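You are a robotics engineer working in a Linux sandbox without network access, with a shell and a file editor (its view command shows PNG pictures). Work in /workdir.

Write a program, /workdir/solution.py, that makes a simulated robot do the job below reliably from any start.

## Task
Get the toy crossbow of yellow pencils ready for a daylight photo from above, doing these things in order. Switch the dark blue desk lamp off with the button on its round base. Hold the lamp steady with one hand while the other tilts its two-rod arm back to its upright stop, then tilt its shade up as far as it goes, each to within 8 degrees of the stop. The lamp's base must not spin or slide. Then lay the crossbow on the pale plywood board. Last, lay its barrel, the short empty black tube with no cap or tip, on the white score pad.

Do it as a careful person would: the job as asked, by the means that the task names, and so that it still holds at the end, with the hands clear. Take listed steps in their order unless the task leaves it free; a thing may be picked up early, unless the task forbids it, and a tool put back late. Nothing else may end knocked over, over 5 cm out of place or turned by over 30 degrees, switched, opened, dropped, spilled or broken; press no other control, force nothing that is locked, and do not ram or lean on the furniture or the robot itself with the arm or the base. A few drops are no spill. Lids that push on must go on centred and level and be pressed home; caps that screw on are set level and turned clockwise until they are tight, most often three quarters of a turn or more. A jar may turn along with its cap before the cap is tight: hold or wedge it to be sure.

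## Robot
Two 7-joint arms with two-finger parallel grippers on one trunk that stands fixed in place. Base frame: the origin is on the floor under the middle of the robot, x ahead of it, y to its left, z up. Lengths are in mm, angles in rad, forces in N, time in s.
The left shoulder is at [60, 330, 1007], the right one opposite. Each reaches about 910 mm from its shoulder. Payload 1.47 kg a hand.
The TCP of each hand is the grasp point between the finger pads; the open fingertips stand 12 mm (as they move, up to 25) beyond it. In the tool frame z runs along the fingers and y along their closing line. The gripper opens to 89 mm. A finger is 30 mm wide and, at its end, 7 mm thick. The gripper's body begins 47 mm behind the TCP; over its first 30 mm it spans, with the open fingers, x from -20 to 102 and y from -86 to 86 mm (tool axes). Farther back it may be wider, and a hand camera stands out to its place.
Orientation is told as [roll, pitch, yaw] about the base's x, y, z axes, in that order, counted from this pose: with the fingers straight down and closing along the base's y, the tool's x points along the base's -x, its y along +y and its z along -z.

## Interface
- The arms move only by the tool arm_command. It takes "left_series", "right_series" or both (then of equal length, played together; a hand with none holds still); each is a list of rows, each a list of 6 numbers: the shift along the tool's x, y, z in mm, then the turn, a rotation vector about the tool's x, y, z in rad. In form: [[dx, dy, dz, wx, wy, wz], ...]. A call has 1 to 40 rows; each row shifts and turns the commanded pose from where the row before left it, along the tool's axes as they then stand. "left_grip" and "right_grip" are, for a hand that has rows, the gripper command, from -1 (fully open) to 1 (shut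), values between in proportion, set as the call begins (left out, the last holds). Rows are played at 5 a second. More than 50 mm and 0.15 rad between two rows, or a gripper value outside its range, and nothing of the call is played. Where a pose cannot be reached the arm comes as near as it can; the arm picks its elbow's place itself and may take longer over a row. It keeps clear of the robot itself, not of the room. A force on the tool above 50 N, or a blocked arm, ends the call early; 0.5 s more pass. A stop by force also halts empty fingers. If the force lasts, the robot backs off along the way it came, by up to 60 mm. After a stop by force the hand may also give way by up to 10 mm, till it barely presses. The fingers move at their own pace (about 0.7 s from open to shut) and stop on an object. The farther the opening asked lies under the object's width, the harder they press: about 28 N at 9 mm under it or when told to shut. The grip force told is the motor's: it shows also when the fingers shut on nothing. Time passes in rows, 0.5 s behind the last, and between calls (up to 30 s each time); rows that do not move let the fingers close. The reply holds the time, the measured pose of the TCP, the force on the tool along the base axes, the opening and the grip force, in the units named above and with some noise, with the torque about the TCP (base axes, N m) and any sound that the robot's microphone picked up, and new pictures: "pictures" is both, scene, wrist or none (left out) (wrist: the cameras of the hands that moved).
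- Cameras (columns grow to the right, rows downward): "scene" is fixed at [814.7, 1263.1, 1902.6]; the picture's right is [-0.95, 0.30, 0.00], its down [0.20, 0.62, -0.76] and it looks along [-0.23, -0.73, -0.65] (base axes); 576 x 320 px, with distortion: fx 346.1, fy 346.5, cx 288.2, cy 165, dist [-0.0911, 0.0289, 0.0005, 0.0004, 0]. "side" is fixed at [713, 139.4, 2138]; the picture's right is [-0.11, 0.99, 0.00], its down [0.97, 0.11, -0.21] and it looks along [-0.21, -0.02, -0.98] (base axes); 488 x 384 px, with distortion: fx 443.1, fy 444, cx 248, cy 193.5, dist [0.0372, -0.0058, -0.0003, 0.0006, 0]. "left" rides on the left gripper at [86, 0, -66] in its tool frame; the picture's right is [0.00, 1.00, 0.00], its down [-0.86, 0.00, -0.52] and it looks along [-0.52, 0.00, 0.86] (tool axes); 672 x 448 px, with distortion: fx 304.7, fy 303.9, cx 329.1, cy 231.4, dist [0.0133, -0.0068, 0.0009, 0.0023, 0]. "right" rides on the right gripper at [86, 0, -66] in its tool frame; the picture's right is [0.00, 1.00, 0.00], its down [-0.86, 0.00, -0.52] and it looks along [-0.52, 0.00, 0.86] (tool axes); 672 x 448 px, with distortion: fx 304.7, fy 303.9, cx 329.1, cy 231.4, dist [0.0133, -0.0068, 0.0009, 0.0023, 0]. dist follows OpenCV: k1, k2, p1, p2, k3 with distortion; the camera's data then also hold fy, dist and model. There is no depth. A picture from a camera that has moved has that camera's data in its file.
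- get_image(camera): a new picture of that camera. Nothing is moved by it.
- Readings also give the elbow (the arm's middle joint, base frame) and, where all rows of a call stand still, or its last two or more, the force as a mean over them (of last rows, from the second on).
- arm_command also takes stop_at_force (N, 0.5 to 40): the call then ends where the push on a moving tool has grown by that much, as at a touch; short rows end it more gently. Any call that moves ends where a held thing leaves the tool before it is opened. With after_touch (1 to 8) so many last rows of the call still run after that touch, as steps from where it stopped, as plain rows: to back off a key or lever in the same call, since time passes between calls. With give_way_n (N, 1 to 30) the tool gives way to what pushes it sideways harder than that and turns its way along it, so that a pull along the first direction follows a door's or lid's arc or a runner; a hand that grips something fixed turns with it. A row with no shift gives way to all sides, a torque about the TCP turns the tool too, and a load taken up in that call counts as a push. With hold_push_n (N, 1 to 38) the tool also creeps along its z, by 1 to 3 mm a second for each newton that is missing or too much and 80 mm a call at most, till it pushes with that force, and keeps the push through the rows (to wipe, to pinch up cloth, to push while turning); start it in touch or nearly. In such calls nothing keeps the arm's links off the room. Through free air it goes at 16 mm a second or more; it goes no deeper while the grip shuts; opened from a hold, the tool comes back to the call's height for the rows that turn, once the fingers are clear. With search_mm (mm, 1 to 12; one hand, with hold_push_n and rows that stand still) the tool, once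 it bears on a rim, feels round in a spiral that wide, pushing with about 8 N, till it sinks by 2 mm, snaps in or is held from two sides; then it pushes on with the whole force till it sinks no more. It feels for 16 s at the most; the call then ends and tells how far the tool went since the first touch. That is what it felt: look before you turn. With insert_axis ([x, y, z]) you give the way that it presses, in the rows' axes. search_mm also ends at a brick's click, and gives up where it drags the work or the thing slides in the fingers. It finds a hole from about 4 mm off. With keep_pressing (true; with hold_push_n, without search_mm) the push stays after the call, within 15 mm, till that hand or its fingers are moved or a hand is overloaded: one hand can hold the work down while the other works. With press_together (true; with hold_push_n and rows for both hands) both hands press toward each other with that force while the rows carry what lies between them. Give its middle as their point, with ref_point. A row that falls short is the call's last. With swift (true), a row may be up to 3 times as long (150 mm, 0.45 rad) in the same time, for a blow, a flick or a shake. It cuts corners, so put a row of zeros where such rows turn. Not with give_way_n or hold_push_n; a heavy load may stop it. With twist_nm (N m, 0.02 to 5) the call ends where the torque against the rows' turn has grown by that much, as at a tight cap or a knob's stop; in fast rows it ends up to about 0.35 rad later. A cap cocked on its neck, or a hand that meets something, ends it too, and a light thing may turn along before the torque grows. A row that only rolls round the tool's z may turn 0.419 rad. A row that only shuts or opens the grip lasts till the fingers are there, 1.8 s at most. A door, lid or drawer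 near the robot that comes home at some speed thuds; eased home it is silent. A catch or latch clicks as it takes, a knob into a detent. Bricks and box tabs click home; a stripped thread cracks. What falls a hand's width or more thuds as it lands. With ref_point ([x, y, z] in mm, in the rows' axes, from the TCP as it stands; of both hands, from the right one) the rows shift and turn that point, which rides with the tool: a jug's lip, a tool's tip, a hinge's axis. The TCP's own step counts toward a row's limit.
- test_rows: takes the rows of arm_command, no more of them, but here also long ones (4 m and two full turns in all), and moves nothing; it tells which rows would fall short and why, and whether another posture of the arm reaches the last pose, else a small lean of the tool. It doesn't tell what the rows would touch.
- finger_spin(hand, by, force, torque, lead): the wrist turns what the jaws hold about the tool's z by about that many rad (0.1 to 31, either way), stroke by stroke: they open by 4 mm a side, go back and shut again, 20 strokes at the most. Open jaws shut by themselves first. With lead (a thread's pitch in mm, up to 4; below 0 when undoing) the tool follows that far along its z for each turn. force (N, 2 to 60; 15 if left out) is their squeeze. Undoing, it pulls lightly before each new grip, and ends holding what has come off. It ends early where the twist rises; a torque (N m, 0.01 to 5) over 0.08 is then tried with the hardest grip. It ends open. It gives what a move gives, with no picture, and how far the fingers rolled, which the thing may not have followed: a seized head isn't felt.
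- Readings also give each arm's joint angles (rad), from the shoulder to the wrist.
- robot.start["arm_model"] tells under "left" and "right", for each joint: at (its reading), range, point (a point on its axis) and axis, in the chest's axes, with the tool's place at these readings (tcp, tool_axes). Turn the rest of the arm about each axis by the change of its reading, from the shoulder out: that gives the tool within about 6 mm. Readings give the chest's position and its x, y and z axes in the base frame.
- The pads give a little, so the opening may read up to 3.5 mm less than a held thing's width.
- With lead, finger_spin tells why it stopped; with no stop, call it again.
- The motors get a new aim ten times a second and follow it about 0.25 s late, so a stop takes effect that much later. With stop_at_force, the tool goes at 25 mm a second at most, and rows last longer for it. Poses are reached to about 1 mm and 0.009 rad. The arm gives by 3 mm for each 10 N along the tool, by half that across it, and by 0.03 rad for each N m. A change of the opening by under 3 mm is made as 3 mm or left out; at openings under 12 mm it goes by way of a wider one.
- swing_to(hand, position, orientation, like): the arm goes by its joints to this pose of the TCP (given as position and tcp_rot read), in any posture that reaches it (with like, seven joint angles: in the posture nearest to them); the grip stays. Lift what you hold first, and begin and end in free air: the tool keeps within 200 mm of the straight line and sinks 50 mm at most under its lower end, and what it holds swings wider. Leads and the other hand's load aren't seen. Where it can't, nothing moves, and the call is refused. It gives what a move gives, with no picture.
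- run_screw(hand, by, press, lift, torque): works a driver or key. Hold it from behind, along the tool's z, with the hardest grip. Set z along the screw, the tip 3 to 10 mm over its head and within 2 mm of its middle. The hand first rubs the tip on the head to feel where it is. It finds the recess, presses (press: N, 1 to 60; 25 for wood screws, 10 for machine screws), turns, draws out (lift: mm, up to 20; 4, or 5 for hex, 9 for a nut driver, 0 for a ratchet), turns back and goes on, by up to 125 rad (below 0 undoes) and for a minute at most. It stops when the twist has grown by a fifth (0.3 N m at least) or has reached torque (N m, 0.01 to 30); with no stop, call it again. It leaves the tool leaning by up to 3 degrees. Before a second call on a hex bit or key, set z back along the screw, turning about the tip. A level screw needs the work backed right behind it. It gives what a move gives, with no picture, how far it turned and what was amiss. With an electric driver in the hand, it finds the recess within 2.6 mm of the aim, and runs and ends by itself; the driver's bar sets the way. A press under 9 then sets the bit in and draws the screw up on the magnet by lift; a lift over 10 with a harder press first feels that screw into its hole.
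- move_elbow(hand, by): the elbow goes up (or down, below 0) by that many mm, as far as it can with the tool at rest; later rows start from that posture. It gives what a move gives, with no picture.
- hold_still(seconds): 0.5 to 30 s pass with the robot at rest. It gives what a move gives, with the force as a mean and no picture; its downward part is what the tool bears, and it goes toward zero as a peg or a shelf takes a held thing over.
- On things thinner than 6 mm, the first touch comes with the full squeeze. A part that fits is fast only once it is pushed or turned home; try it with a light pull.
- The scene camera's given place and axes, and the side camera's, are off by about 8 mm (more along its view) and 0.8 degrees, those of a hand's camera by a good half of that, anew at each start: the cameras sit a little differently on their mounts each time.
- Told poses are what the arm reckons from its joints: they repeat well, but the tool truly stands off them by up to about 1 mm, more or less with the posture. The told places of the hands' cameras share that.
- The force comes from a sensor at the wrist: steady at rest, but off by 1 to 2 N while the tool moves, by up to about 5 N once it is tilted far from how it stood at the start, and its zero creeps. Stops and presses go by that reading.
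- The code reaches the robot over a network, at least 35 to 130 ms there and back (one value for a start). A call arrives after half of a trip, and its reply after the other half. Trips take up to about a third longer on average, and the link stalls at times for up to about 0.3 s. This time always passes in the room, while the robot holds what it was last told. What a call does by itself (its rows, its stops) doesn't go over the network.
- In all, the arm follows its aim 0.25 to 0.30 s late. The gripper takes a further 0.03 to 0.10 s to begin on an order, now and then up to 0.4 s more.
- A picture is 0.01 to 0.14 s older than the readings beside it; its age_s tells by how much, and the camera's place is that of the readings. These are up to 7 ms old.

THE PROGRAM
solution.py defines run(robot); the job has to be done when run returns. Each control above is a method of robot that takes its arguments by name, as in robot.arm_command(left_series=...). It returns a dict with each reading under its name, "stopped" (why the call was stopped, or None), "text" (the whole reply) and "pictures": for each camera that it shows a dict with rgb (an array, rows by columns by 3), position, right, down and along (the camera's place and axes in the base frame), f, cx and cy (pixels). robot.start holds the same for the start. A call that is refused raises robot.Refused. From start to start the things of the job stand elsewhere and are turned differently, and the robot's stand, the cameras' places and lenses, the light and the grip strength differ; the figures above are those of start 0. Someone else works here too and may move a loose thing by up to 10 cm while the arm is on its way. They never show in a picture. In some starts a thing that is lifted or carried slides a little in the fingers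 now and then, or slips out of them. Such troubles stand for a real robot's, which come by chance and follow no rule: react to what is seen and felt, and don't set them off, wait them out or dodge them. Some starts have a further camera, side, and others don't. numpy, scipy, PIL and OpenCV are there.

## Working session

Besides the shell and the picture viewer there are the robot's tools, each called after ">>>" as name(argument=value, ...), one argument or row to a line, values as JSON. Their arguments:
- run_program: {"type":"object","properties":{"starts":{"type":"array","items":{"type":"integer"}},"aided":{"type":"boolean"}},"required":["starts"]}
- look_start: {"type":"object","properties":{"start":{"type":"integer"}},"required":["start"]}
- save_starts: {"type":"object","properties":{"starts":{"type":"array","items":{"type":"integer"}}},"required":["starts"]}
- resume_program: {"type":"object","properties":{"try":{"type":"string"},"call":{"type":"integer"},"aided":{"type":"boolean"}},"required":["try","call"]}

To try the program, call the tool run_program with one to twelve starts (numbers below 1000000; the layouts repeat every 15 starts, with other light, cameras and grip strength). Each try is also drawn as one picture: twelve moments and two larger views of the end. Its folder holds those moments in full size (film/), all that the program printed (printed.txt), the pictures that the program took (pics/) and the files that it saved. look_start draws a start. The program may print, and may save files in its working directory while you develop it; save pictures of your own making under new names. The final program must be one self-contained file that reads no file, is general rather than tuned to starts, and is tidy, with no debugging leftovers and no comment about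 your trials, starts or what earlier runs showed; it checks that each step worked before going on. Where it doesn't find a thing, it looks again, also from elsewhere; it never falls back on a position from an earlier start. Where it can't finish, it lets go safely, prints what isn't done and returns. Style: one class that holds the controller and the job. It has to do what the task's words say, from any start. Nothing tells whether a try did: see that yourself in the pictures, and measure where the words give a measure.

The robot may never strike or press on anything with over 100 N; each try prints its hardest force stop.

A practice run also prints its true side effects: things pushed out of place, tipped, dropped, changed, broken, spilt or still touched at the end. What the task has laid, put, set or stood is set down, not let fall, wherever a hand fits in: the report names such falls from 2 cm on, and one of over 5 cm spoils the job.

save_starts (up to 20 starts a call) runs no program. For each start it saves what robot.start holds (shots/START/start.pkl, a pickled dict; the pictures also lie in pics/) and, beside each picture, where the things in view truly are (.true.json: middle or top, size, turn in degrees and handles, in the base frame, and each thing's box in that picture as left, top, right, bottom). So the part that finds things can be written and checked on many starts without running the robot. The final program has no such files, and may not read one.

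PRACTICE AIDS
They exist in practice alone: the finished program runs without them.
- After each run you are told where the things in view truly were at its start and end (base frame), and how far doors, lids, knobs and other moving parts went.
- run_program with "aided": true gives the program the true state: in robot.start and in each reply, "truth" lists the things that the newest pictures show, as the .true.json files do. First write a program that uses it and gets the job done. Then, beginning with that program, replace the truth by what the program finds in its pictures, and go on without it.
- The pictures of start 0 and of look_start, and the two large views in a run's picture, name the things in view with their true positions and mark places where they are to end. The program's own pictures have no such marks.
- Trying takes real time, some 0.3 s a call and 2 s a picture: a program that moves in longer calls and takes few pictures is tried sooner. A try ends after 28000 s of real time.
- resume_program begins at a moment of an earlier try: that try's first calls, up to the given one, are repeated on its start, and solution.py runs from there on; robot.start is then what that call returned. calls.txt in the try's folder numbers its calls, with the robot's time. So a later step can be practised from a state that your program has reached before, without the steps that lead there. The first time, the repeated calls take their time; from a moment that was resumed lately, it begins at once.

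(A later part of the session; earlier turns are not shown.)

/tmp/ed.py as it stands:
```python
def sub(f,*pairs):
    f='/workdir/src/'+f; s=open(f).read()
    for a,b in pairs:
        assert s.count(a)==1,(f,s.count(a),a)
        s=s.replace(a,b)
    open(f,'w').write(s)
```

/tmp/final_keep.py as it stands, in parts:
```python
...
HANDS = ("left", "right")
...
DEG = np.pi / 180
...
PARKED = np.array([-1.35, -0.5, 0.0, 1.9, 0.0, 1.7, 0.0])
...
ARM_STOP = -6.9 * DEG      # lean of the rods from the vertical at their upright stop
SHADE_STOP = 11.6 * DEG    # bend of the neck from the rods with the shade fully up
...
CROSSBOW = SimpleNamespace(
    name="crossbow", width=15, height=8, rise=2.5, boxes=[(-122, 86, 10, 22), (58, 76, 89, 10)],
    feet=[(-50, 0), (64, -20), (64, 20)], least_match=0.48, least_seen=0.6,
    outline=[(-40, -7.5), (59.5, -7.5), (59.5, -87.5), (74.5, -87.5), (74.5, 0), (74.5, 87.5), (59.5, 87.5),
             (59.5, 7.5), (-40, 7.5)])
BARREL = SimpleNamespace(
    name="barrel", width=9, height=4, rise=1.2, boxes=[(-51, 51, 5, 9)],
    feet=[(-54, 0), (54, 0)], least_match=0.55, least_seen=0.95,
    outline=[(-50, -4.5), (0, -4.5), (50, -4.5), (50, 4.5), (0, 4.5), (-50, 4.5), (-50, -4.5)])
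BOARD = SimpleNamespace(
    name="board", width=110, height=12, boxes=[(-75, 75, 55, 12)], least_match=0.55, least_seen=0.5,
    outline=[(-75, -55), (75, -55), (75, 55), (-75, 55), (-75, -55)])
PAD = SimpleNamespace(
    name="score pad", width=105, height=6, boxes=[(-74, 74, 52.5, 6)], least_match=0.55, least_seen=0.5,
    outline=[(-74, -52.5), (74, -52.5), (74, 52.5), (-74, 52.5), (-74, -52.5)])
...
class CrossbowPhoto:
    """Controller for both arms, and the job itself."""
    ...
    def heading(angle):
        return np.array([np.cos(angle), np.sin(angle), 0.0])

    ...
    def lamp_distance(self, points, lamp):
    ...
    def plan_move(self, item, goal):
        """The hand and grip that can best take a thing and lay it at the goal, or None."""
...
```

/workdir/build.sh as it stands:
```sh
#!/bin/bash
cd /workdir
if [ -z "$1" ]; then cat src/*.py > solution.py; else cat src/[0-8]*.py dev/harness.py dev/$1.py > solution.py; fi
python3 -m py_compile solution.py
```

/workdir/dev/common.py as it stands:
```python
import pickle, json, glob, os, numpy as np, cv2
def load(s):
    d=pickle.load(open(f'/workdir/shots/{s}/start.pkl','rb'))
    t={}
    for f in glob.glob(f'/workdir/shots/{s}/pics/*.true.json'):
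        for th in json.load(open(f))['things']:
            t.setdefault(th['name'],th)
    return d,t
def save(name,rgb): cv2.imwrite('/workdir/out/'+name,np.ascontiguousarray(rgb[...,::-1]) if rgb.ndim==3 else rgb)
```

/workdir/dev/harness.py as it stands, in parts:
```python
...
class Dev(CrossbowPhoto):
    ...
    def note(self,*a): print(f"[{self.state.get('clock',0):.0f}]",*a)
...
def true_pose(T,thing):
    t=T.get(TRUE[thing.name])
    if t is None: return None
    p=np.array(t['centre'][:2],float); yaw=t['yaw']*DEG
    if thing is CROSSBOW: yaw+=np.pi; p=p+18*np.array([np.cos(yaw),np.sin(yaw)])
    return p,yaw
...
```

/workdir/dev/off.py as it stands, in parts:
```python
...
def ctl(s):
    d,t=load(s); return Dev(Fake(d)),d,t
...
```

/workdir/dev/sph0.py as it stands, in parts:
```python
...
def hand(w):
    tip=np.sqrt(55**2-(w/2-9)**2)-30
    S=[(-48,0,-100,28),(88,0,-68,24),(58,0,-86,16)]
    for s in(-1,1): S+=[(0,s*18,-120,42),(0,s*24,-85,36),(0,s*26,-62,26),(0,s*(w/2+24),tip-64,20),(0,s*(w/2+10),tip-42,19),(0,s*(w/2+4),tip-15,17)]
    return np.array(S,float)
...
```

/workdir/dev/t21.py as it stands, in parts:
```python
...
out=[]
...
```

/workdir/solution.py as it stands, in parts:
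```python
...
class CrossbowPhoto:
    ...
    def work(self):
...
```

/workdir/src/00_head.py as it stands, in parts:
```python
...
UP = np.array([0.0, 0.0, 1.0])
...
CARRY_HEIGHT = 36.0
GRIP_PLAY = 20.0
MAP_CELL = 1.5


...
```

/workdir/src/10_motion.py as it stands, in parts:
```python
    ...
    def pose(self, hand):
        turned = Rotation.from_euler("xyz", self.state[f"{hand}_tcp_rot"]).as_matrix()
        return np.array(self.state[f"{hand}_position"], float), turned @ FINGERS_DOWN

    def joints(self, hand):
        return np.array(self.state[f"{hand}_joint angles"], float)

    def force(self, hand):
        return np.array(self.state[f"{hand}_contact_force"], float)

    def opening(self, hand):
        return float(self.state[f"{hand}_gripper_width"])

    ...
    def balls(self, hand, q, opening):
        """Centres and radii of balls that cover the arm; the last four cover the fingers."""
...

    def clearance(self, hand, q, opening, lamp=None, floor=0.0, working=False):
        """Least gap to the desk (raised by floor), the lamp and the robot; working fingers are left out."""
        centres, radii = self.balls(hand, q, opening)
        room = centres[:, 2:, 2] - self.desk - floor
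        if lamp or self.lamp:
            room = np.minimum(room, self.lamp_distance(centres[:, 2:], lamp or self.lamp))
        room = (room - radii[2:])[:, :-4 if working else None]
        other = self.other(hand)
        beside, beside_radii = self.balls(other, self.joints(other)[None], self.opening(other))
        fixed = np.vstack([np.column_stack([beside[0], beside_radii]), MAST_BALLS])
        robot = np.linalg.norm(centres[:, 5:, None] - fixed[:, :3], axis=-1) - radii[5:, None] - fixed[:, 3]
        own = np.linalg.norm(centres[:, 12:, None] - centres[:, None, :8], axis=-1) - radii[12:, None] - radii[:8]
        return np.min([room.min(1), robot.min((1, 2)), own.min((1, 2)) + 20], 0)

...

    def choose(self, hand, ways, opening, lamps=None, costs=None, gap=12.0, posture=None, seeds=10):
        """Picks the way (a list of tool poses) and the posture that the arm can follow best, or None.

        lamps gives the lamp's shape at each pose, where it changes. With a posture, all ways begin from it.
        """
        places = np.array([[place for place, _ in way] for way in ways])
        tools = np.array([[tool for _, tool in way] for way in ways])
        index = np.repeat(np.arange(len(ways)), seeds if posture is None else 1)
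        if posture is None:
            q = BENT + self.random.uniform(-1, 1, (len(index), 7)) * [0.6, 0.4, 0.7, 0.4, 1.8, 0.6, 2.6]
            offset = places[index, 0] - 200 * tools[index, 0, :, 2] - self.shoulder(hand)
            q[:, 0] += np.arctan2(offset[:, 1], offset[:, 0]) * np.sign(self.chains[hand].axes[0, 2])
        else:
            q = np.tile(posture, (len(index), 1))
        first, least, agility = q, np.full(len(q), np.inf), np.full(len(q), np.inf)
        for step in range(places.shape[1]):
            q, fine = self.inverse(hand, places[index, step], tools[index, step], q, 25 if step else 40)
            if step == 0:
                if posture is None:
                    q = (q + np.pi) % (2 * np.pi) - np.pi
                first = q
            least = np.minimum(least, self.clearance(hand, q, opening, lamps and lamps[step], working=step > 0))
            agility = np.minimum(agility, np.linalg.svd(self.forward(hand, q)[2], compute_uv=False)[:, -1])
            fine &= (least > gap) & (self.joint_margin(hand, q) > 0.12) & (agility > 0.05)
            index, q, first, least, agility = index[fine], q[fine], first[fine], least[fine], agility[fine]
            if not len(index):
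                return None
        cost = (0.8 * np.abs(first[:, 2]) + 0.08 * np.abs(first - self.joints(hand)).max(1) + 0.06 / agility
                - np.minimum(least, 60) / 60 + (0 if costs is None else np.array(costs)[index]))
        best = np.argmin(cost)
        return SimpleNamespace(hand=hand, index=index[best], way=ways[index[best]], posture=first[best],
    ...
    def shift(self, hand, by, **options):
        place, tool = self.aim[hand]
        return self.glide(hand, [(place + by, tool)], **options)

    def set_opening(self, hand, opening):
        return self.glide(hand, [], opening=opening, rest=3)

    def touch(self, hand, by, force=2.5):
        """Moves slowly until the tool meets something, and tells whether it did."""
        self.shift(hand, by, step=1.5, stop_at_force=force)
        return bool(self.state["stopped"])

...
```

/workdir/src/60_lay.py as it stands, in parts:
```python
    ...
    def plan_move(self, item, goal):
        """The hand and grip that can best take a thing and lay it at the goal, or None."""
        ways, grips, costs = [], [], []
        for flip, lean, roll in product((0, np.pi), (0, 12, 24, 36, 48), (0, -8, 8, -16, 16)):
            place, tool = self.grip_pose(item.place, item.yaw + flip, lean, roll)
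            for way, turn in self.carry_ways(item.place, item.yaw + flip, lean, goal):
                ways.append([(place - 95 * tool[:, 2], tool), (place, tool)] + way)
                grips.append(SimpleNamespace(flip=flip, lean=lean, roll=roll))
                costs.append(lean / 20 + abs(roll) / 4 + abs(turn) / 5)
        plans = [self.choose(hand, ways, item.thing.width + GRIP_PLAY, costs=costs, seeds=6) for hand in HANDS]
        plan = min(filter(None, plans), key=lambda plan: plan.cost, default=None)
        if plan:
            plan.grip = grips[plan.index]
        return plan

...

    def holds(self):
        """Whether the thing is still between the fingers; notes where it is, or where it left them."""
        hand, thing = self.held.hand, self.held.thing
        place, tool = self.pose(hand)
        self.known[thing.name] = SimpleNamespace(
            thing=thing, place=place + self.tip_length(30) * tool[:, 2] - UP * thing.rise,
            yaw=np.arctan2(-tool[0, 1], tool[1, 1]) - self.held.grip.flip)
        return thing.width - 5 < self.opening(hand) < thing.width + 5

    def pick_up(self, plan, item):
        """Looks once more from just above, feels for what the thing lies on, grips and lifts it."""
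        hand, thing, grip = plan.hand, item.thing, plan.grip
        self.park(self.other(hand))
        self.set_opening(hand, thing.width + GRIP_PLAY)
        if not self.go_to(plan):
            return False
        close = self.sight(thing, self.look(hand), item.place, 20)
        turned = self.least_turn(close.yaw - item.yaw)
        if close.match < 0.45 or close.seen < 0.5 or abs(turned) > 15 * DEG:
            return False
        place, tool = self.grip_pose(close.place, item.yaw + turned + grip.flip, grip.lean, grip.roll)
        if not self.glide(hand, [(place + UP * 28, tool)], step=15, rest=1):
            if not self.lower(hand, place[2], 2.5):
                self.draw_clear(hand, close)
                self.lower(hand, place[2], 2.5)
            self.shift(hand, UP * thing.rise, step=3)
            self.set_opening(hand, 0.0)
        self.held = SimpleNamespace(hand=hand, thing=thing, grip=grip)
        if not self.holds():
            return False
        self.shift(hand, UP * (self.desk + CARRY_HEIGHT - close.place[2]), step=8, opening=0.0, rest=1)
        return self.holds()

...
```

```bash
cd /workdir && cat dev/t15.py; cat dev/harness.py; cat dev/off.py; sed -n 18,36p src/20_sight.py
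```

```text
from data import *
import sys
Dev.note=lambda *a:None
def table(run,n,thing,plate,radius=100):
    c,v=rv('/workdir/runs/'+run,n); T=v.truth
    for h in HANDS: c.state[h+'_joint angles']=PARKED
    p,yaw=true_pose(T,thing); g,gy=true_pose(T,plate)
    goal=SimpleNamespace(thing=plate,place=np.r_[g,750],yaw=gy); out=[]
    for a in range(0,360,30):
        row=''
        for dy in (-30,0,30):
            it=SimpleNamespace(thing=thing,place=np.r_[p,750]+radius*c.heading(a*DEG),yaw=yaw+dy*DEG)
            pl=CrossbowPhoto.plan_move(c,it,goal)
            half=SimpleNamespace(place=(it.place+goal.place)/2,yaw=it.yaw)
            if pl is None: 
                pl=CrossbowPhoto.plan_move(c,it,half); row+='r' if pl else ''
            row+=('%d/%d'%(pl.grip.lean,pl.grip.roll) if pl else 'NONE')+' '
        out.append(f'{a}: {row}')
    print(run,thing.name,p,' | '.join(out))
if __name__=='__main__':
    for run in sys.argv[1:]: table(run,16,CROSSBOW,BOARD)

import pickle, time, re
np.set_printoptions(precision=2,suppress=True,linewidth=170)
re_plain=re.compile(r'^(clock|(left|right)_(position|tcp_rot|contact_force|wrist_torque|gripper_width|grip_force|joint angles|elbow)|chest \w+):|.*joints allow a turn|.*mean force|.*picture|.*still pressing|stops so far')
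class Dev(CrossbowPhoto):
    verbose=True; count=0; T={}; phase='start'; keep=True
    def note(self,*a): print(f"[{self.state.get('clock',0):.0f}]",*a)
    def call(self,hand,control,/,**a):
        r=super().call(hand,control,**a); l=self.state; h=hand
        extra=[x.replace('the force on the tool changed by as much as was asked','FORCE').split('; the comm')[0] for x in l['text'].split('\n') if not re_plain.match(x)]
        if self.verbose or extra:
            print(f"    {control[:3]} {h[0]} t={l['clock']:.0f} p={l[h+'_position']} F={l[h+'_contact_force']} w={l[h+'_gripper_width']}", (f"hold={np.round(self.pose(self.hold.hand)[0]-self.hold.place,1)} {self.force(self.hold.hand)}" if self.hold and hasattr(self.hold,'place') else ''), {k:v for k,v in a.items() if k in('stop_at_force','hold_push_n')} or '', extra or '', ('dq=%.2f'%np.abs(np.array(a['like'])-self.joints(h)).max()) if 'like' in a else '')
        return r
    def read_view(self,camera,picture):
        v=super().read_view(camera,picture); self.T={**self.T,**{t['name']:t for t in self.state.get('truth') or []}}
        v.number=self.count; self.count+=1
        if self.keep:
            pickle.dump(dict(camera=camera,picture=picture,state={k:x for k,x in self.state.items() if k not in('pictures','truth')},truth=self.T,phase=self.phase,mount=self.mount,desk=self.desk,lamp=self.lamp and vars(self.lamp)),open(f'v{v.number:03d}.pkl','wb'))
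        return v
    def true_lamp(self,T):
        return SimpleNamespace(x=T['desk lamp']['centre'][0],y=T['desk lamp']['centre'][1],yaw=(T['desk lamp']['yaw']-90)*DEG,lean=(T['lamp arm']['now']+18.1)*DEG,bend=SHADE_STOP+(T['lamp head']['now']+50)*DEG)
    def lamp_text(self,l):
        if l is None: return 'None'
        s='%.1f %.1f yaw %.1f lean %.1f bend %.1f match %.2f'%(l.x,l.y,l.yaw/DEG%360,l.lean/DEG,l.bend/DEG,l.match)
        try: t=self.true_lamp(self.T); s+=' | err %.1f %.1f yaw %.1f lean %.1f bend %.1f'%(l.x-t.x,l.y-t.y,((l.yaw-t.yaw)/DEG+180)%360-180,(l.lean-t.lean)/DEG,(l.bend-t.bend)/DEG)
        except KeyError: pass
        return s
    def find_lamp(self,views,*a):
        l=super().find_lamp(views,*a); self.note('find_lamp',[getattr(v,'number',None) for v in views],self.lamp_text(l)); return l
    def calibrate(self,views):
        r=super().calibrate(views); self.note('calib','desk %.1f'%self.desk,*[np.r_[m[:3],m[3:]/DEG] for m in self.mount.values()]); return r
    def choose(self,hand,*a,**k):
        t0=time.process_time(); p=super().choose(hand,*a,**k)
        if self.verbose or p is None: self.note('  choose',sys._getframe(1).f_code.co_name,hand,p and ('#%d cost %.2f'%(p.index,p.cost),p.posture),'%.1fs'%(time.process_time()-t0))
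        return p
    def route(self,hand,goal):
        t0=time.process_time(); r=super().route(hand,goal)
        if r is None or len(r)>1: self.note('  route',hand,r and len(r),'%.1fs'%(time.process_time()-t0))
        return r
import sys
def traced(name):
    def f(self,*a,**k):
        r=getattr(CrossbowPhoto,name)(self,*a,**k); self.note(name,*[x for x in a if isinstance(x,str)],'->',r if isinstance(r,(bool,np.bool_,float,str)) else ''); return r
    setattr(Dev,name,f)
for n in('dimming','lamp_in_place','press_button','hold_lamp','tilt_arm','tilt_shade','release_lamp','switch_off','tilt_lamp'): traced(n)
TRUE={'crossbow':'pencil crossbow','barrel':'pen barrel','board':'plywood board','score pad':'score pad'}
def true_pose(T,thing):
    t=T.get(TRUE[thing.name])
    if t is None: return None
    p=np.array(t['centre'][:2],float); yaw=t['yaw']*DEG
    if thing is CROSSBOW: yaw+=np.pi; p=p+18*np.array([np.cos(yaw),np.sin(yaw)])
    return p,yaw
def sight_text(T,s):
    r='%s (%.1f,%.1f,%.0f) yaw %.1f match %.2f seen %.2f'%(s.thing.name,*s.place,s.yaw/DEG,s.match,s.seen); t=true_pose(T,s.thing)
    if t:
        per=360 if s.thing is CROSSBOW else 180
        r+=' | err %.1f %.1f yaw %.1f'%(*(s.place[:2]-t[0]),((s.yaw-t[1])/DEG+per/2)%per-per/2)
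    return r
def _sight(self,thing,view,near,reach):
    s=CrossbowPhoto.sight(self,thing,view,near,reach); self.note('sight',sys._getframe(1).f_code.co_name,'v%d'%view.number,sight_text(self.T,s)); 
    if self.keep: pickle.dump(dict(view=view.number,thing=thing.name,near=near,reach=reach,known={k:dict(vars(v),thing=k) for k,v in self.known.items()},by=sys._getframe(1).f_code.co_name),open('sights.pkl','ab'))
    return s
Dev.sight=_sight
def _plan_move(self,item,goal):
    p=CrossbowPhoto.plan_move(self,item,goal); self.note('plan_move',p and (p.hand,vars(p.grip),'cost %.2f'%p.cost)); return p
Dev.plan_move=_plan_move
for n in('pick_up','draw_clear','carry','carry_to_plate','put_down','lay'): traced(n)
def _phased(name):
    g=getattr(Dev,name)
    def f(self,*a): self.phase=name; return g(self,*a)
    setattr(Dev,name,f)
for n in('switch_off','tilt_lamp','lay'): _phased(n)
import sys; sys.path.insert(0,'/workdir/dev')
from common import *
import time
exec(''.join(open(f).read() for f in sorted(glob.glob('/workdir/src/[0-8]*.py'))+['/workdir/dev/harness.py']))
class Fake:
    def __init__(s,d): s.start=d
def ctl(s):
    d,t=load(s); return Dev(Fake(d)),d,t
def tile(ims,n):
    h=max(i.shape[0] for i in ims); w=max(i.shape[1] for i in ims)
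    ims=[np.pad(i if i.ndim==3 else np.dstack([i]*3),((0,h-i.shape[0]),(0,w-i.shape[1]),(0,0))) for i in ims]
    while len(ims)%n: ims.append(np.zeros_like(ims[0]))
    return np.vstack([np.hstack(ims[i:i+n]) for i in range(0,len(ims),n)]).astype(np.uint8)
def outline(rgb,mask,col=(255,0,0)):
    o=rgb.copy(); e=mask^ndimage.binary_erosion(mask,border_value=1); o[e]=col; return o
def g8(a,lo,hi): return (np.clip((np.nan_to_num(a)-lo)/(hi-lo),0,1)*255).astype(np.uint8)
def pk(c,run,n):
    r=pickle.load(open(f'/workdir/runs/{run}/v_{n}.pkl','rb')); cam,p=list(r['pictures'].items())[0]
    if 'state' in r: c.state={**c.robot.start,**r['state']}
    v=c.read_view(cam,p); v.truth={t['name']:t for t in r.get('truth',[])}; return v
def draw_lamp(c,v,l,col=(255,0,0),im=None):
    im=v.rgb.copy() if im is None else im
    for p in c.project(v,c.lamp_outline(l,c.eye(v)[0])[0]):
        x,y=np.round(p).astype(int)
        if 0<=x<im.shape[1] and 0<=y<im.shape[0]: im[y,x]=col
    return im
Dev.keep=False
def rv(run,n,c=None):
    r=pickle.load(open(f'{run}/v{n:03d}.pkl','rb'))
    if c is None:
        r0=pickle.load(open(f'{run}/v000.pkl','rb')); c=Dev(Fake(r0['state']))
    c.state=r['state']; c.mount=r['mount']; c.desk=r['desk']; c.lamp=r['lamp'] and SimpleNamespace(**r['lamp']); c.T=r['truth']
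    v=c.read_view(r['camera'],r['picture']); v.truth=r['truth']; v.phase=r['phase']; v.number=n
    return c,v
def nviews(run): return len(glob.glob(run+'/v[0-9]*.pkl'))
            return self.read_view(camera, self.robot.get_image(camera=camera)["pictures"][camera])
        self.glide(camera, [], rest=1, pictures="wrist")
        return self.read_view(camera, self.state["pictures"][camera])

    def view_pose(self, target, azimuth, elevation, distance, upper):
        """Tool pose that shows the target above the fingers, with the direction upper toward the picture's top."""
        toward = -np.cos(elevation) * self.heading(azimuth) - np.sin(elevation) * UP
        tool = self.axes(toward, upper) @ self.turn([0, 23 * DEG, 0])
        return target - distance * toward - tool @ CAMERA_PLACE, tool

    def look_from(self, hand, poses, costs):
        """A list with the view from the best of these poses, empty if the hand gets to none."""
        plan = self.choose(hand, [[pose] for pose in poses], FULL_OPENING, costs=costs, gap=35.0, seeds=4)
        if plan is None or not self.swing(hand, plan.posture):
            return []
        if self.opening(hand) < FULL_OPENING - 5:
            self.set_opening(hand, FULL_OPENING)
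        return [self.look(hand)]
```

```bash
cd /workdir && cat > dev/t23.py <<'E'
from off import *
import collections
Dev.note=lambda *a:None
def job(s):
    c,d,t=ctl(s); T={}
    for f in glob.glob(f'/workdir/shots/{s}/pics/*.true.json'):
        j=json.load(open(f)); j=j if isinstance(j,list) else next(v for v in j.values() if isinstance(v,list))
        T.update({x['name']:x for x in j})
    L=T['desk lamp']; c.lamp=SimpleNamespace(x=L['centre'][0],y=L['centre'][1],yaw=(L['yaw']-90)*DEG,lean=ARM_STOP,bend=SHADE_STOP)
    c.state=dict(c.state)
    for h in HANDS: c.state[h+'_joint angles']=PARKED
    rng=np.random.default_rng(s); out=[]
    for thing,plate in ((CROSSBOW,BOARD),(BARREL,PAD)):
        p,yaw=true_pose(T,thing); g,gy=true_pose(T,plate)
        goal=SimpleNamespace(thing=plate,place=np.r_[g,750],yaw=gy); row=[]
        for k in range(9):
            off=(k>0)*100*c.heading(k*45*DEG)
            it=SimpleNamespace(thing=thing,place=np.r_[p,750]+off,yaw=yaw+(k>0)*rng.uniform(-.6,.6))
            if c.lamp_distance(it.place,c.lamp)<12: row.append('-'); continue
            pl=CrossbowPhoto.plan_move(c,it,goal); tag=''
            if pl is None:
                pl=CrossbowPhoto.plan_move(c,it,SimpleNamespace(place=(it.place+goal.place)/2,yaw=it.yaw)); tag='r'
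            row.append(tag+('%s%d/%d'%(pl.hand[0].upper(),pl.grip.lean,pl.grip.roll) if pl else 'NONE'))
        out.append(thing.name[:3]+' '+' '.join(row))
    return f'{s:2d} '+' | '.join(out)
if __name__=='__main__':
    from multiprocessing import Pool
    with Pool(2) as P:
        for l in P.imap(job,range(15)): print(l,flush=True)
E
cd dev && time OMP_NUM_THREADS=1 timeout 570 python3 t23.py
```

```text
 0 cro L0/0 L0/0 L0/0 L0/0 L0/0 L0/0 L0/0 L0/0 L0/0 | bar R0/0 R0/0 R0/0 R0/0 L0/0 R0/0 R0/0 R0/0 R0/0
 1 cro L0/0 L0/8 L12/0 L0/0 L0/0 L0/0 L0/0 L0/0 L24/0 | bar L0/0 L0/0 L0/0 L12/0 R36/0 L0/0 L0/0 L0/0 L0/0
 2 cro L0/0 L12/0 L0/0 L0/0 L0/0 L0/0 L0/0 L0/0 L24/0 | bar L0/0 L0/0 L0/0 L0/0 L0/0 L0/0 R0/0 R0/0 L0/0
 3 cro L0/0 L12/0 L12/0 L0/0 L0/0 L0/0 L0/0 L0/0 L0/-8 | bar L0/0 L0/0 L0/0 L0/0 L0/0 L0/0 L0/0 L0/0 L0/0
 4 cro L0/0 L36/0 L0/-8 L0/0 L0/0 L0/0 L0/0 L12/0 L0/-16 | bar R0/0 R0/0 R0/0 L0/0 R0/0 R0/0 R0/0 R0/0 R0/0
 5 cro L0/0 L0/8 L0/0 L0/0 L0/0 L0/0 L0/0 L0/0 L12/0 | bar L0/0 L0/0 L0/0 L0/0 L0/0 R0/0 R0/0 R0/0 R0/0
 6 cro L0/0 L0/0 L0/0 L0/0 L0/0 L0/0 L0/0 L0/0 L0/0 | bar R0/0 R0/0 R0/0 R0/0 R0/0 R0/0 R0/0 R0/0 R0/0
 7 cro L0/0 L0/-16 L12/0 L0/0 L0/0 L0/0 L0/0 L0/-8 L0/-16 | bar R0/0 L0/0 R0/0 L0/0 L0/0 R0/0 R0/0 R0/0 R0/0
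 8 cro L0/0 L0/0 L0/0 L0/0 L0/0 L0/0 L0/0 R12/0 R24/0 | bar R0/0 R0/0 R0/0 R0/0 R0/0 R0/0 R0/0 R0/0 R0/0
 9 cro L0/0 L12/0 L12/0 L0/0 L0/0 L0/0 L0/0 L0/0 L12/0 | bar L0/0 L0/0 L0/0 L0/0 L0/0 L0/0 L0/0 L0/0 L0/0
10 cro L0/0 L12/0 L0/0 L0/0 L0/0 L0/0 L0/0 L0/0 L24/0 | bar L0/0 R0/0 R0/0 L0/0 L12/0 L24/0 L0/0 R0/0 R0/0
11 cro L0/0 L0/0 L0/0 L0/0 L0/0 L0/0 L0/0 L0/0 L0/0 | bar R0/0 L0/0 R0/0 L0/0 L0/0 R0/0 L0/0 R0/0 R0/0
12 cro L0/0 L0/0 L0/0 L0/0 L0/0 L0/0 L0/0 L0/0 L0/0 | bar L0/0 L0/0 R0/0 L0/0 R0/0 R0/0 L0/0 R0/0 L0/0
13 cro L0/0 L0/0 L0/0 L0/0 L0/0 L0/0 L0/0 L0/0 L0/0 | bar L0/0 L0/0 R0/0 L0/0 L0/0 L0/0 R0/0 R0/0 R0/0
14 cro L0/0 L0/0 L0/0 L0/0 L0/0 L0/0 L0/0 L0/0 L0/0 | bar R0/0 R0/0 L0/0 R0/0 L0/0 R0/0 R0/0 R0/0 R0/0
real	1m24.472s
user	2m32.236s
sys	0m8.253s
```

```bash
cd /workdir && python3 - <<'E'
import sys; sys.path.insert(0,'/tmp')
from ed import sub
sub('10_motion.py',
 ('''    def clearance(self, hand, q, opening, lamp=None, floor=0.0, working=False):
''','''    def clearance(self, hand, q, opening, lamp=None, floor=0.0, working=False, alone=False):
'''),
 ('''        beside, beside_radii = self.balls(other, self.joints(other)[None], self.opening(other))
''','''        beside, beside_radii = self.balls(other, (PARKED if alone else self.joints(other))[None], self.opening(other))
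'''),
 ('''costs=None, gap=12.0, posture=None, seeds=10):''','''costs=None, gap=12.0, posture=None, seeds=10, alone=False):'''),
 ('''With a posture, all ways begin from it.
''','''With a posture, all ways begin from it.
        alone counts on the other arm being parked by then.
'''),
 ('''            least = np.minimum(least, self.clearance(hand, q, opening, lamps and lamps[step], working=step > 0))
''','''            room = self.clearance(hand, q, opening, lamps and lamps[step], working=step > 0, alone=alone)
            least = np.minimum(least, room)
'''))
sub('00_head.py',('GRIP_PLAY = 20.0\n','GRIP_PLAY = 20.0\nGRIP_LEANS, GRIP_ROLLS = (0, 12, 24, 36, 48), (0, -8, 8, -16, 16)    # degrees\n'))
sub('60_lay.py',
 ('product((0, np.pi), (0, 12, 24, 36, 48), (0, -8, 8, -16, 16))','product((0, np.pi), GRIP_LEANS, GRIP_ROLLS)'),
 ('''        plans = [self.choose(hand, ways, item.thing.width + GRIP_PLAY, costs=costs, seeds=6) for hand in HANDS]
''','''        opening = item.thing.width + GRIP_PLAY
        plans = [self.choose(hand, ways, opening, costs=costs, seeds=6, alone=True) for hand in HANDS]
'''),
 ('''            self.shift(hand, UP * thing.rise, step=3)
            self.set_opening(hand, 0.0)
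''','''            self.close_on(hand, thing, grip)
'''),
 ('''    def holds(self):
''','''    def close_on(self, hand, thing, grip):
        """Shuts the fingers, which touch down beside a thing. Rolled ones get deep enough only once nearly shut."""
        if grip.roll:
            self.set_opening(hand, thing.width + 4)
            self.touch(hand, -6 * UP)
        else:
            self.shift(hand, UP * thing.rise, step=3)
        self.set_opening(hand, 0.0)

    def holds(self):
'''))
E
cat > dev/ex10.py <<'E'

class Forced(Dev):
    """Practice only: rolled grips are forced."""
    n=0
    def switch_off(self): pass
    def tilt_lamp(self): pass
    def check_layout(self): pass
    def plan_move(self,item,goal):
        global GRIP_ROLLS
        k=self.n=self.n+1; self.seen=getattr(self,'seen',{}); m=self.seen[item.thing.name]=self.seen.get(item.thing.name,0)+1
        GRIP_ROLLS=(-ROLL,ROLL) if m==1 else (0,)
        p=super().plan_move(item,goal); self.note('FAULT plan',item.thing.name,m,p and vars(p.grip)); return p
    def close_on(self,hand,thing,grip):
        super().close_on(hand,thing,grip); self.note('FAULT closed',thing.name,self.opening(hand),self.pose(hand)[0][2]-self.desk,self.force(hand))
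    def put_down(self):
        if self.held: self.note('FAULT put_down',self.opening(self.held.hand))
        super().put_down()

def run(robot):
    import io, contextlib
    global ROLL
    ROLL=__ROLL__
    c=Forced(robot)
    with open('log.txt','w') as f, contextlib.redirect_stdout(f):
        try: c.work()
        except Exception:
            import traceback; traceback.print_exc(file=f)
    print(''.join([l for l in open('log.txt') if l.startswith(('Done','Stopped','The lamp','Trace')) or 'FAULT' in l]))
E
./build.sh ex10 && sed -i 's/__ROLL__/8/' solution.py && tail -12 solution.py | head -5
```

```text
        super().put_down()

def run(robot):
    import io, contextlib
    global ROLL
```

>>> run_program(
  starts=[828741,462606,366980,243899],
  aided=true,
)

```text
start 828741: the program ran to its end; ended at 183 s after 87 calls; force stops 0; side effects: none; picture: runs/029_start828741/film.png
truly, at the start (base frame, mm): lamp button middle [660.0, 60.0, 779.0], slid to -0.0 (shut 0.0, open 3.0); desk lamp middle [650.0, 130.0, 863.0], turned -90.0 degrees; lamp arm middle [644.0, 130.0, 1061.0], turned to 15.3 degrees (shut -25.0, open 35.0); lamp head middle [461.0, 131.0, 1161.0], turned to 0.0 degrees (shut -50.0, open 25.0); pencil crossbow middle [628.0, 447.0, 760.0], turned -90.0 degrees; plywood board middle [342.0, 439.0, 756.0], turned -92.0 degrees; pen barrel middle [425.0, -304.0, 754.0], turned -150.0 degrees; score pad middle [333.0, 67.0, 753.0], turned 141.0 degrees
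truly, at the end (base frame, mm): lamp button middle [660.0, 60.0, 779.0], slid to -0.0 (shut 0.0, open 3.0); desk lamp middle [650.0, 130.0, 863.0], turned -90.0 degrees; lamp arm middle [644.0, 130.0, 1061.0], turned to 15.3 degrees (shut -25.0, open 35.0); lamp head middle [461.0, 131.0, 1161.0], turned to 0.0 degrees (shut -50.0, open 25.0); pencil crossbow middle [338.0, 423.0, 772.0], turned -90.0 degrees; plywood board middle [342.0, 439.0, 756.0], turned -92.0 degrees; pen barrel middle [330.0, 66.0, 760.0], turned 142.0 degrees; score pad middle [333.0, 67.0, 753.0], turned 141.0 degrees
truly, parts that move: lamp button slides from 0 (shut) to 3 (open) mm: -0 at the start, -0 to -0 on the way, -0 at the end; lamp arm turns from -25 (shut) to 35 (open) degrees: 15.3 at the start, 15.3 to 15.3 on the way, 15.3 at the end; lamp head turns from -50 (shut) to 25 (open) degrees: 0 at the start, 0 to 0 on the way, 0 at the end; clothes peg trigger turns from 0 (shut) to 19 (open) degrees: -0 at the start, -0 to -0 on the way, -0 at the end; spring balance hook slides from 0 (shut) to 62 (open) mm: 0 at the start, 0 to 0 on the way, 0 at the end
[49] FAULT plan crossbow 1 {'flip': 3.141592653589793, 'lean': 0, 'roll': 8}
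[65] FAULT closed crossbow 14.5 27.342690941321507 [0.  0.3 0. ]
[72] FAULT put_down 14.5
[120] FAULT plan barrel 1 {'flip': 3.141592653589793, 'lean': 0, 'roll': -8}
[144] FAULT closed barrel 8.2 26.54269094132144 [ 0.3 -0.4 -0.7]
[151] FAULT put_down 8.2
Done: the lamp is off and tilted back, and the crossbow and its barrel are laid out.

start 462606: the program ran to its end; ended at 201 s after 96 calls; force stops 0; side effects: none; picture: runs/029_start462606/film.png
truly, at the start (base frame, mm): lamp button middle [660.0, 60.0, 779.0], slid to -0.0 (shut 0.0, open 3.0); desk lamp middle [650.0, 130.0, 863.0], turned -90.0 degrees; lamp arm middle [644.0, 130.0, 1061.0], turned to 15.3 degrees (shut -25.0, open 35.0); lamp head middle [461.0, 131.0, 1161.0], turned to 0.0 degrees (shut -50.0, open 25.0); pencil crossbow middle [628.0, 447.0, 760.0], turned -90.0 degrees; plywood board middle [342.0, 439.0, 756.0], turned -92.0 degrees; pen barrel middle [425.0, -304.0, 754.0], turned -150.0 degrees; score pad middle [333.0, 67.0, 753.0], turned 141.0 degrees
truly, at the end (base frame, mm): lamp button middle [660.0, 60.0, 779.0], slid to -0.0 (shut 0.0, open 3.0); desk lamp middle [650.0, 130.0, 863.0], turned -90.0 degrees; lamp arm middle [644.0, 130.0, 1061.0], turned to 15.3 degrees (shut -25.0, open 35.0); lamp head middle [461.0, 131.0, 1161.0], turned to 0.0 degrees (shut -50.0, open 25.0); pencil crossbow middle [339.0, 424.0, 772.0], turned -91.0 degrees; plywood board middle [342.0, 439.0, 756.0], turned -92.0 degrees; pen barrel middle [328.0, 60.0, 760.0], turned 140.0 degrees; score pad middle [333.0, 67.0, 753.0], turned 141.0 degrees
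truly, parts that move: lamp button slides from 0 (shut) to 3 (open) mm: -0 at the start, -0 to -0 on the way, -0 at the end; lamp arm turns from -25 (shut) to 35 (open) degrees: 15.3 at the start, 15.3 to 15.3 on the way, 15.3 at the end; lamp head turns from -50 (shut) to 25 (open) degrees: 0 at the start, 0 to 0 on the way, 0 at the end; clothes peg trigger turns from 0 (shut) to 19 (open) degrees: -0 at the start, -0 to -0 on the way, -0 at the end; spring balance hook slides from 0 (shut) to 62 (open) mm: 0 at the start, 0 to 0 on the way, 0 at the end
[52] FAULT plan crossbow 1 {'flip': 3.141592653589793, 'lean': 0, 'roll': 8}
[68] FAULT closed crossbow 14.4 27.22769069858748 [0.1 0.5 0.4]
[75] FAULT put_down 14.4
[139] FAULT plan barrel 1 {'flip': 3.141592653589793, 'lean': 0, 'roll': -8}
[164] FAULT closed barrel 7.9 26.427690698587412 [-0.2  0.2  0.5]
[172] FAULT put_down 7.9
Done: the lamp is off and tilted back, and the crossbow and its barrel are laid out.

start 366980: the program ran to its end; ended at 166 s after 81 calls; force stops 0; side effects: none; picture: runs/029_start366980/film.png
truly, at the start (base frame, mm): lamp button middle [710.0, 110.0, 779.0], slid to -0.0 (shut 0.0, open 3.0); desk lamp middle [700.0, 180.0, 863.0], turned -90.0 degrees; lamp arm middle [694.0, 180.0, 1061.0], turned to 15.3 degrees (shut -25.0, open 35.0); lamp head middle [511.0, 181.0, 1161.0], turned to 0.0 degrees (shut -50.0, open 25.0); pencil crossbow middle [678.0, 497.0, 760.0], turned -90.0 degrees; plywood board middle [372.0, 602.0, 756.0], turned 22.0 degrees; pen barrel middle [517.0, -146.0, 754.0], turned 87.0 degrees; score pad middle [428.0, 247.0, 753.0], turned -127.0 degrees
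truly, at the end (base frame, mm): lamp button middle [710.0, 110.0, 779.0], slid to -0.0 (shut 0.0, open 3.0); desk lamp middle [700.0, 180.0, 863.0], turned -90.0 degrees; lamp arm middle [694.0, 180.0, 1061.0], turned to 15.3 degrees (shut -25.0, open 35.0); lamp head middle [511.0, 181.0, 1161.0], turned to 0.0 degrees (shut -50.0, open 25.0); pencil crossbow middle [355.0, 599.0, 772.0], turned -156.0 degrees; plywood board middle [372.0, 602.0, 756.0], turned 22.0 degrees; pen barrel middle [424.0, 249.0, 760.0], turned 52.0 degrees; score pad middle [428.0, 247.0, 753.0], turned -127.0 degrees; clothes peg trigger middle [297.0, 572.0, 782.0], turned to -0.0 degrees (shut 0.0, open 19.0)
truly, parts that move: lamp button slides from 0 (shut) to 3 (open) mm: -0 at the start, -0 to -0 on the way, -0 at the end; lamp arm turns from -25 (shut) to 35 (open) degrees: 15.3 at the start, 15.3 to 15.3 on the way, 15.3 at the end; lamp head turns from -50 (shut) to 25 (open) degrees: 0 at the start, 0 to 0 on the way, 0 at the end; clothes peg trigger turns from 0 (shut) to 19 (open) degrees: -0 at the start, -0 to -0 on the way, -0 at the end; spring balance hook slides from 0 (shut) to 62 (open) mm: 0 at the start, 0 to 0 on the way, 0 at the end; kitchen scale tare button slides from 0 (shut) to 2 (open) mm: -0 at the start, -0 to -0 on the way, -0 at the end
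[57] FAULT plan crossbow 1 {'flip': 3.141592653589793, 'lean': 0, 'roll': 8}
[75] FAULT closed crossbow 14.5 27.15784198654501 [-0.2  0.1  0.1]
[83] FAULT put_down 14.5
[116] FAULT plan barrel 1 {'flip': 3.141592653589793, 'lean': 12, 'roll': 8}
[136] FAULT closed barrel 8.3 29.25784198654503 [0.1 0.4 0.3]
[144] FAULT put_down 8.3
Done: the lamp is off and tilted back, and the crossbow and its barrel are laid out.

start 243899: the program ran to its end; ended at 333 s after 163 calls; force stops 0; side effects: none; picture: runs/029_start243899/film.png
truly, at the start (base frame, mm): lamp button middle [660.0, 160.0, 779.0], slid to -0.0 (shut 0.0, open 3.0); desk lamp middle [650.0, 230.0, 863.0], turned -90.0 degrees; lamp arm middle [644.0, 230.0, 1061.0], turned to 15.3 degrees (shut -25.0, open 35.0); lamp head middle [461.0, 231.0, 1161.0], turned to 0.0 degrees (shut -50.0, open 25.0); pencil crossbow middle [628.0, 547.0, 760.0], turned -90.0 degrees; plywood board middle [390.0, 531.0, 756.0], turned 114.0 degrees; pen barrel middle [429.0, -160.0, 754.0], turned 102.0 degrees; score pad middle [386.0, 235.0, 753.0], turned 179.0 degrees
truly, at the end (base frame, mm): lamp button middle [660.0, 160.0, 779.0], slid to -0.0 (shut 0.0, open 3.0); desk lamp middle [650.0, 230.0, 863.0], turned -90.0 degrees; lamp arm middle [644.0, 230.0, 1061.0], turned to 15.3 degrees (shut -25.0, open 35.0); lamp head middle [461.0, 231.0, 1161.0], turned to 0.0 degrees (shut -50.0, open 25.0); pencil crossbow middle [395.0, 515.0, 772.0], turned -65.0 degrees; plywood board middle [390.0, 531.0, 756.0], turned 114.0 degrees; pen barrel middle [388.0, 236.0, 760.0], turned 179.0 degrees; score pad middle [386.0, 235.0, 753.0], turned 178.0 degrees
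truly, parts that move: lamp button slides from 0 (shut) to 3 (open) mm: -0 at the start, -0 to -0 on the way, -0 at the end; lamp arm turns from -25 (shut) to 35 (open) degrees: 15.3 at the start, 15.3 to 15.3 on the way, 15.3 at the end; lamp head turns from -50 (shut) to 25 (open) degrees: 0 at the start, 0 to 0 on the way, 0 at the end; clothes peg trigger turns from 0 (shut) to 19 (open) degrees: -0 at the start, -0 to -0 on the way, -0 at the end; spring balance hook slides from 0 (shut) to 62 (open) mm: 0 at the start, 0 to 0 on the way, 0 at the end
[54] FAULT plan crossbow 1 {'flip': 3.141592653589793, 'lean': 0, 'roll': 8}
[71] FAULT closed crossbow 14.4 27.98820476570279 [-0.1 -0.1 -0.1]
[77] FAULT put_down 14.4
[110] FAULT plan barrel 1 {'flip': 0, 'lean': 12, 'roll': -8}
[136] FAULT closed barrel 8.4 29.788204765702744 [-0.6 -0.1 -0.2]
[144] FAULT put_down 7.9
Stopped: the barrel was not found. Not done: lay the barrel on the score pad; check that both still lie in place.
```

```bash
cd /workdir && grep -n "FAULT put_down" -A70 runs/029_start243899/log.txt | tail -75 | grep -v "^[0-9]*-    " | cut -c1-190 | head -50; python3 - <<'E'
import glob,os,cv2,numpy as np
ps=[p for p in sorted(glob.glob('runs/029_start243899/pics/*.png')) if int(os.path.basename(p)[:3])>68][:12]
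ims=[]
for p in ps:
    im=cv2.resize(cv2.imread(p),(384,256),interpolation=cv2.INTER_AREA); cv2.putText(im,os.path.basename(p)[:-4],(4,16),0,.55,(0,255,255),2); ims.append(im)
while len(ims)%4: ims.append(ims[0]*0)
cv2.imwrite('/tmp/c.png',np.vstack([np.hstack(ims[i:i+4]) for i in range(0,len(ims),4)]))
E
```

```text
123-[143] carry -> True
125-[144] sight carry_to_plate v19 score pad (388.7,233.9,749) yaw -2.0 match 0.95 seen 0.68 | err 2.7 -1.1 yaw -1.0
126-[144] carry_to_plate -> True
127:[144] FAULT put_down 7.9
132-[153] put_down -> 
133-[153]   route right 2 0.3s
137-[159]   choose look_from left ('#1 cost -0.64', array([ 0.57, -0.53,  0.09,  2.7 , -0.43,  0.96,  1.69])) 0.1s
138-[159]   route left 2 0.0s
143-[166] sight locate v20 barrel (387.2,237.9,755) yaw 0.0 match 0.23 seen 1.00 | err -0.8 1.9 yaw 1.0
144-[166]   choose look_from left ('#5 cost 0.09', array([-0.36, -0.7 , -0.08,  2.42,  0.45,  1.38, -2.12])) 0.0s
145-[166]   route left 2 0.1s
149-[173] sight glimpses v21 barrel (808.5,291.9,749) yaw 91.9 match 0.73 seen 0.58 | err 420.5 55.9 yaw -87.1
150-[173]   choose look_from left ('#15 cost 0.03', array([-0.32,  0.63,  0.17,  1.5 ,  0.68,  0.81, -1.38])) 0.1s
151-[173]   route left 2 0.0s
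155-[179] sight locate v22 barrel (837.1,288.3,749) yaw 86.9 match 0.33 seen 1.00 | err 449.1 52.3 yaw 87.9
156-[179]   choose look_from left ('#0 cost -0.13', array([ 0.83,  0.64,  0.15,  0.79, -0.35,  2.03,  2.43])) 0.0s
157-[179]   route left 2 0.1s
161-[186] sight glimpses v23 barrel (389.9,242.6,755) yaw 5.9 match 0.95 seen 0.33 | err 1.9 6.6 yaw 6.9
162-[186]   choose look_from left ('#0 cost -0.73', array([-0.37, -0.24,  0.04,  2.03, -0.39,  1.24,  1.35])) 0.0s
163-[186]   route left 3 0.0s
168-[194] sight glimpses v24 barrel (266.7,620.9,749) yaw 91.5 match 0.32 seen 1.00 | err -121.3 384.9 yaw -87.5
170-[197]   choose look_from right ('#1 cost -0.66', array([ 0.38, -0.16,  0.05,  1.9 , -0.36,  1.58,  2.02])) 0.0s
174-[203] sight glimpses v25 barrel (489.8,-255.5,749) yaw -4.8 match 0.54 seen 1.00 | err 101.8 -491.5 yaw -3.8
175-[203]   choose look_from right ('#7 cost -0.80', array([ 0.44, -0.24,  0.  ,  2.48, -0.52,  0.83,  1.57])) 0.1s
178-[206] sight locate v26 barrel (526.2,-204.4,749) yaw 89.8 match 0.35 seen 1.00 | err 138.2 -440.4 yaw -89.2
179-[206]   choose look_from right ('#1 cost -0.61', array([-0.02, -0.25, -0.26,  2.02, -0.47,  1.27,  1.41])) 0.0s
182-[210] sight glimpses v27 barrel (424.8,-259.8,749) yaw 172.8 match 0.46 seen 1.00 | err 36.8 -495.8 yaw -6.2
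183-[210]   choose look_from right ('#7 cost -0.76', array([ 0.6 , -0.46, -0.07,  2.66, -0.54,  0.91,  1.65])) 0.1s
186-[213] sight locate v28 barrel (523.5,-374.8,749) yaw 115.7 match 0.61 seen 0.50 | err 135.5 -610.8 yaw -63.3
187-[213]   choose look_from right ('#7 cost -0.72', array([-0.02, -0.32,  0.12,  2.44, -0.38,  0.8 ,  1.12])) 0.1s
190-[216] sight locate v29 barrel (485.8,-313.1,749) yaw 0.4 match 0.43 seen 1.00 | err 97.8 -549.1 yaw 1.4
193-[220]   choose look_from left ('#2 cost -0.19', array([-0.41, -0.99, -0.01,  2.67,  0.44,  1.1 , -0.48])) 0.0s
196-[223] sight glimpses v30 barrel (267.0,628.7,749) yaw 91.1 match 0.51 seen 0.85 | err -121.0 392.7 yaw -87.9
197-[223]   choose look_from left ('#2 cost -0.72', array([-0.73, -0.68,  0.02,  2.85, -0.43,  0.75,  1.13])) 0.1s
```

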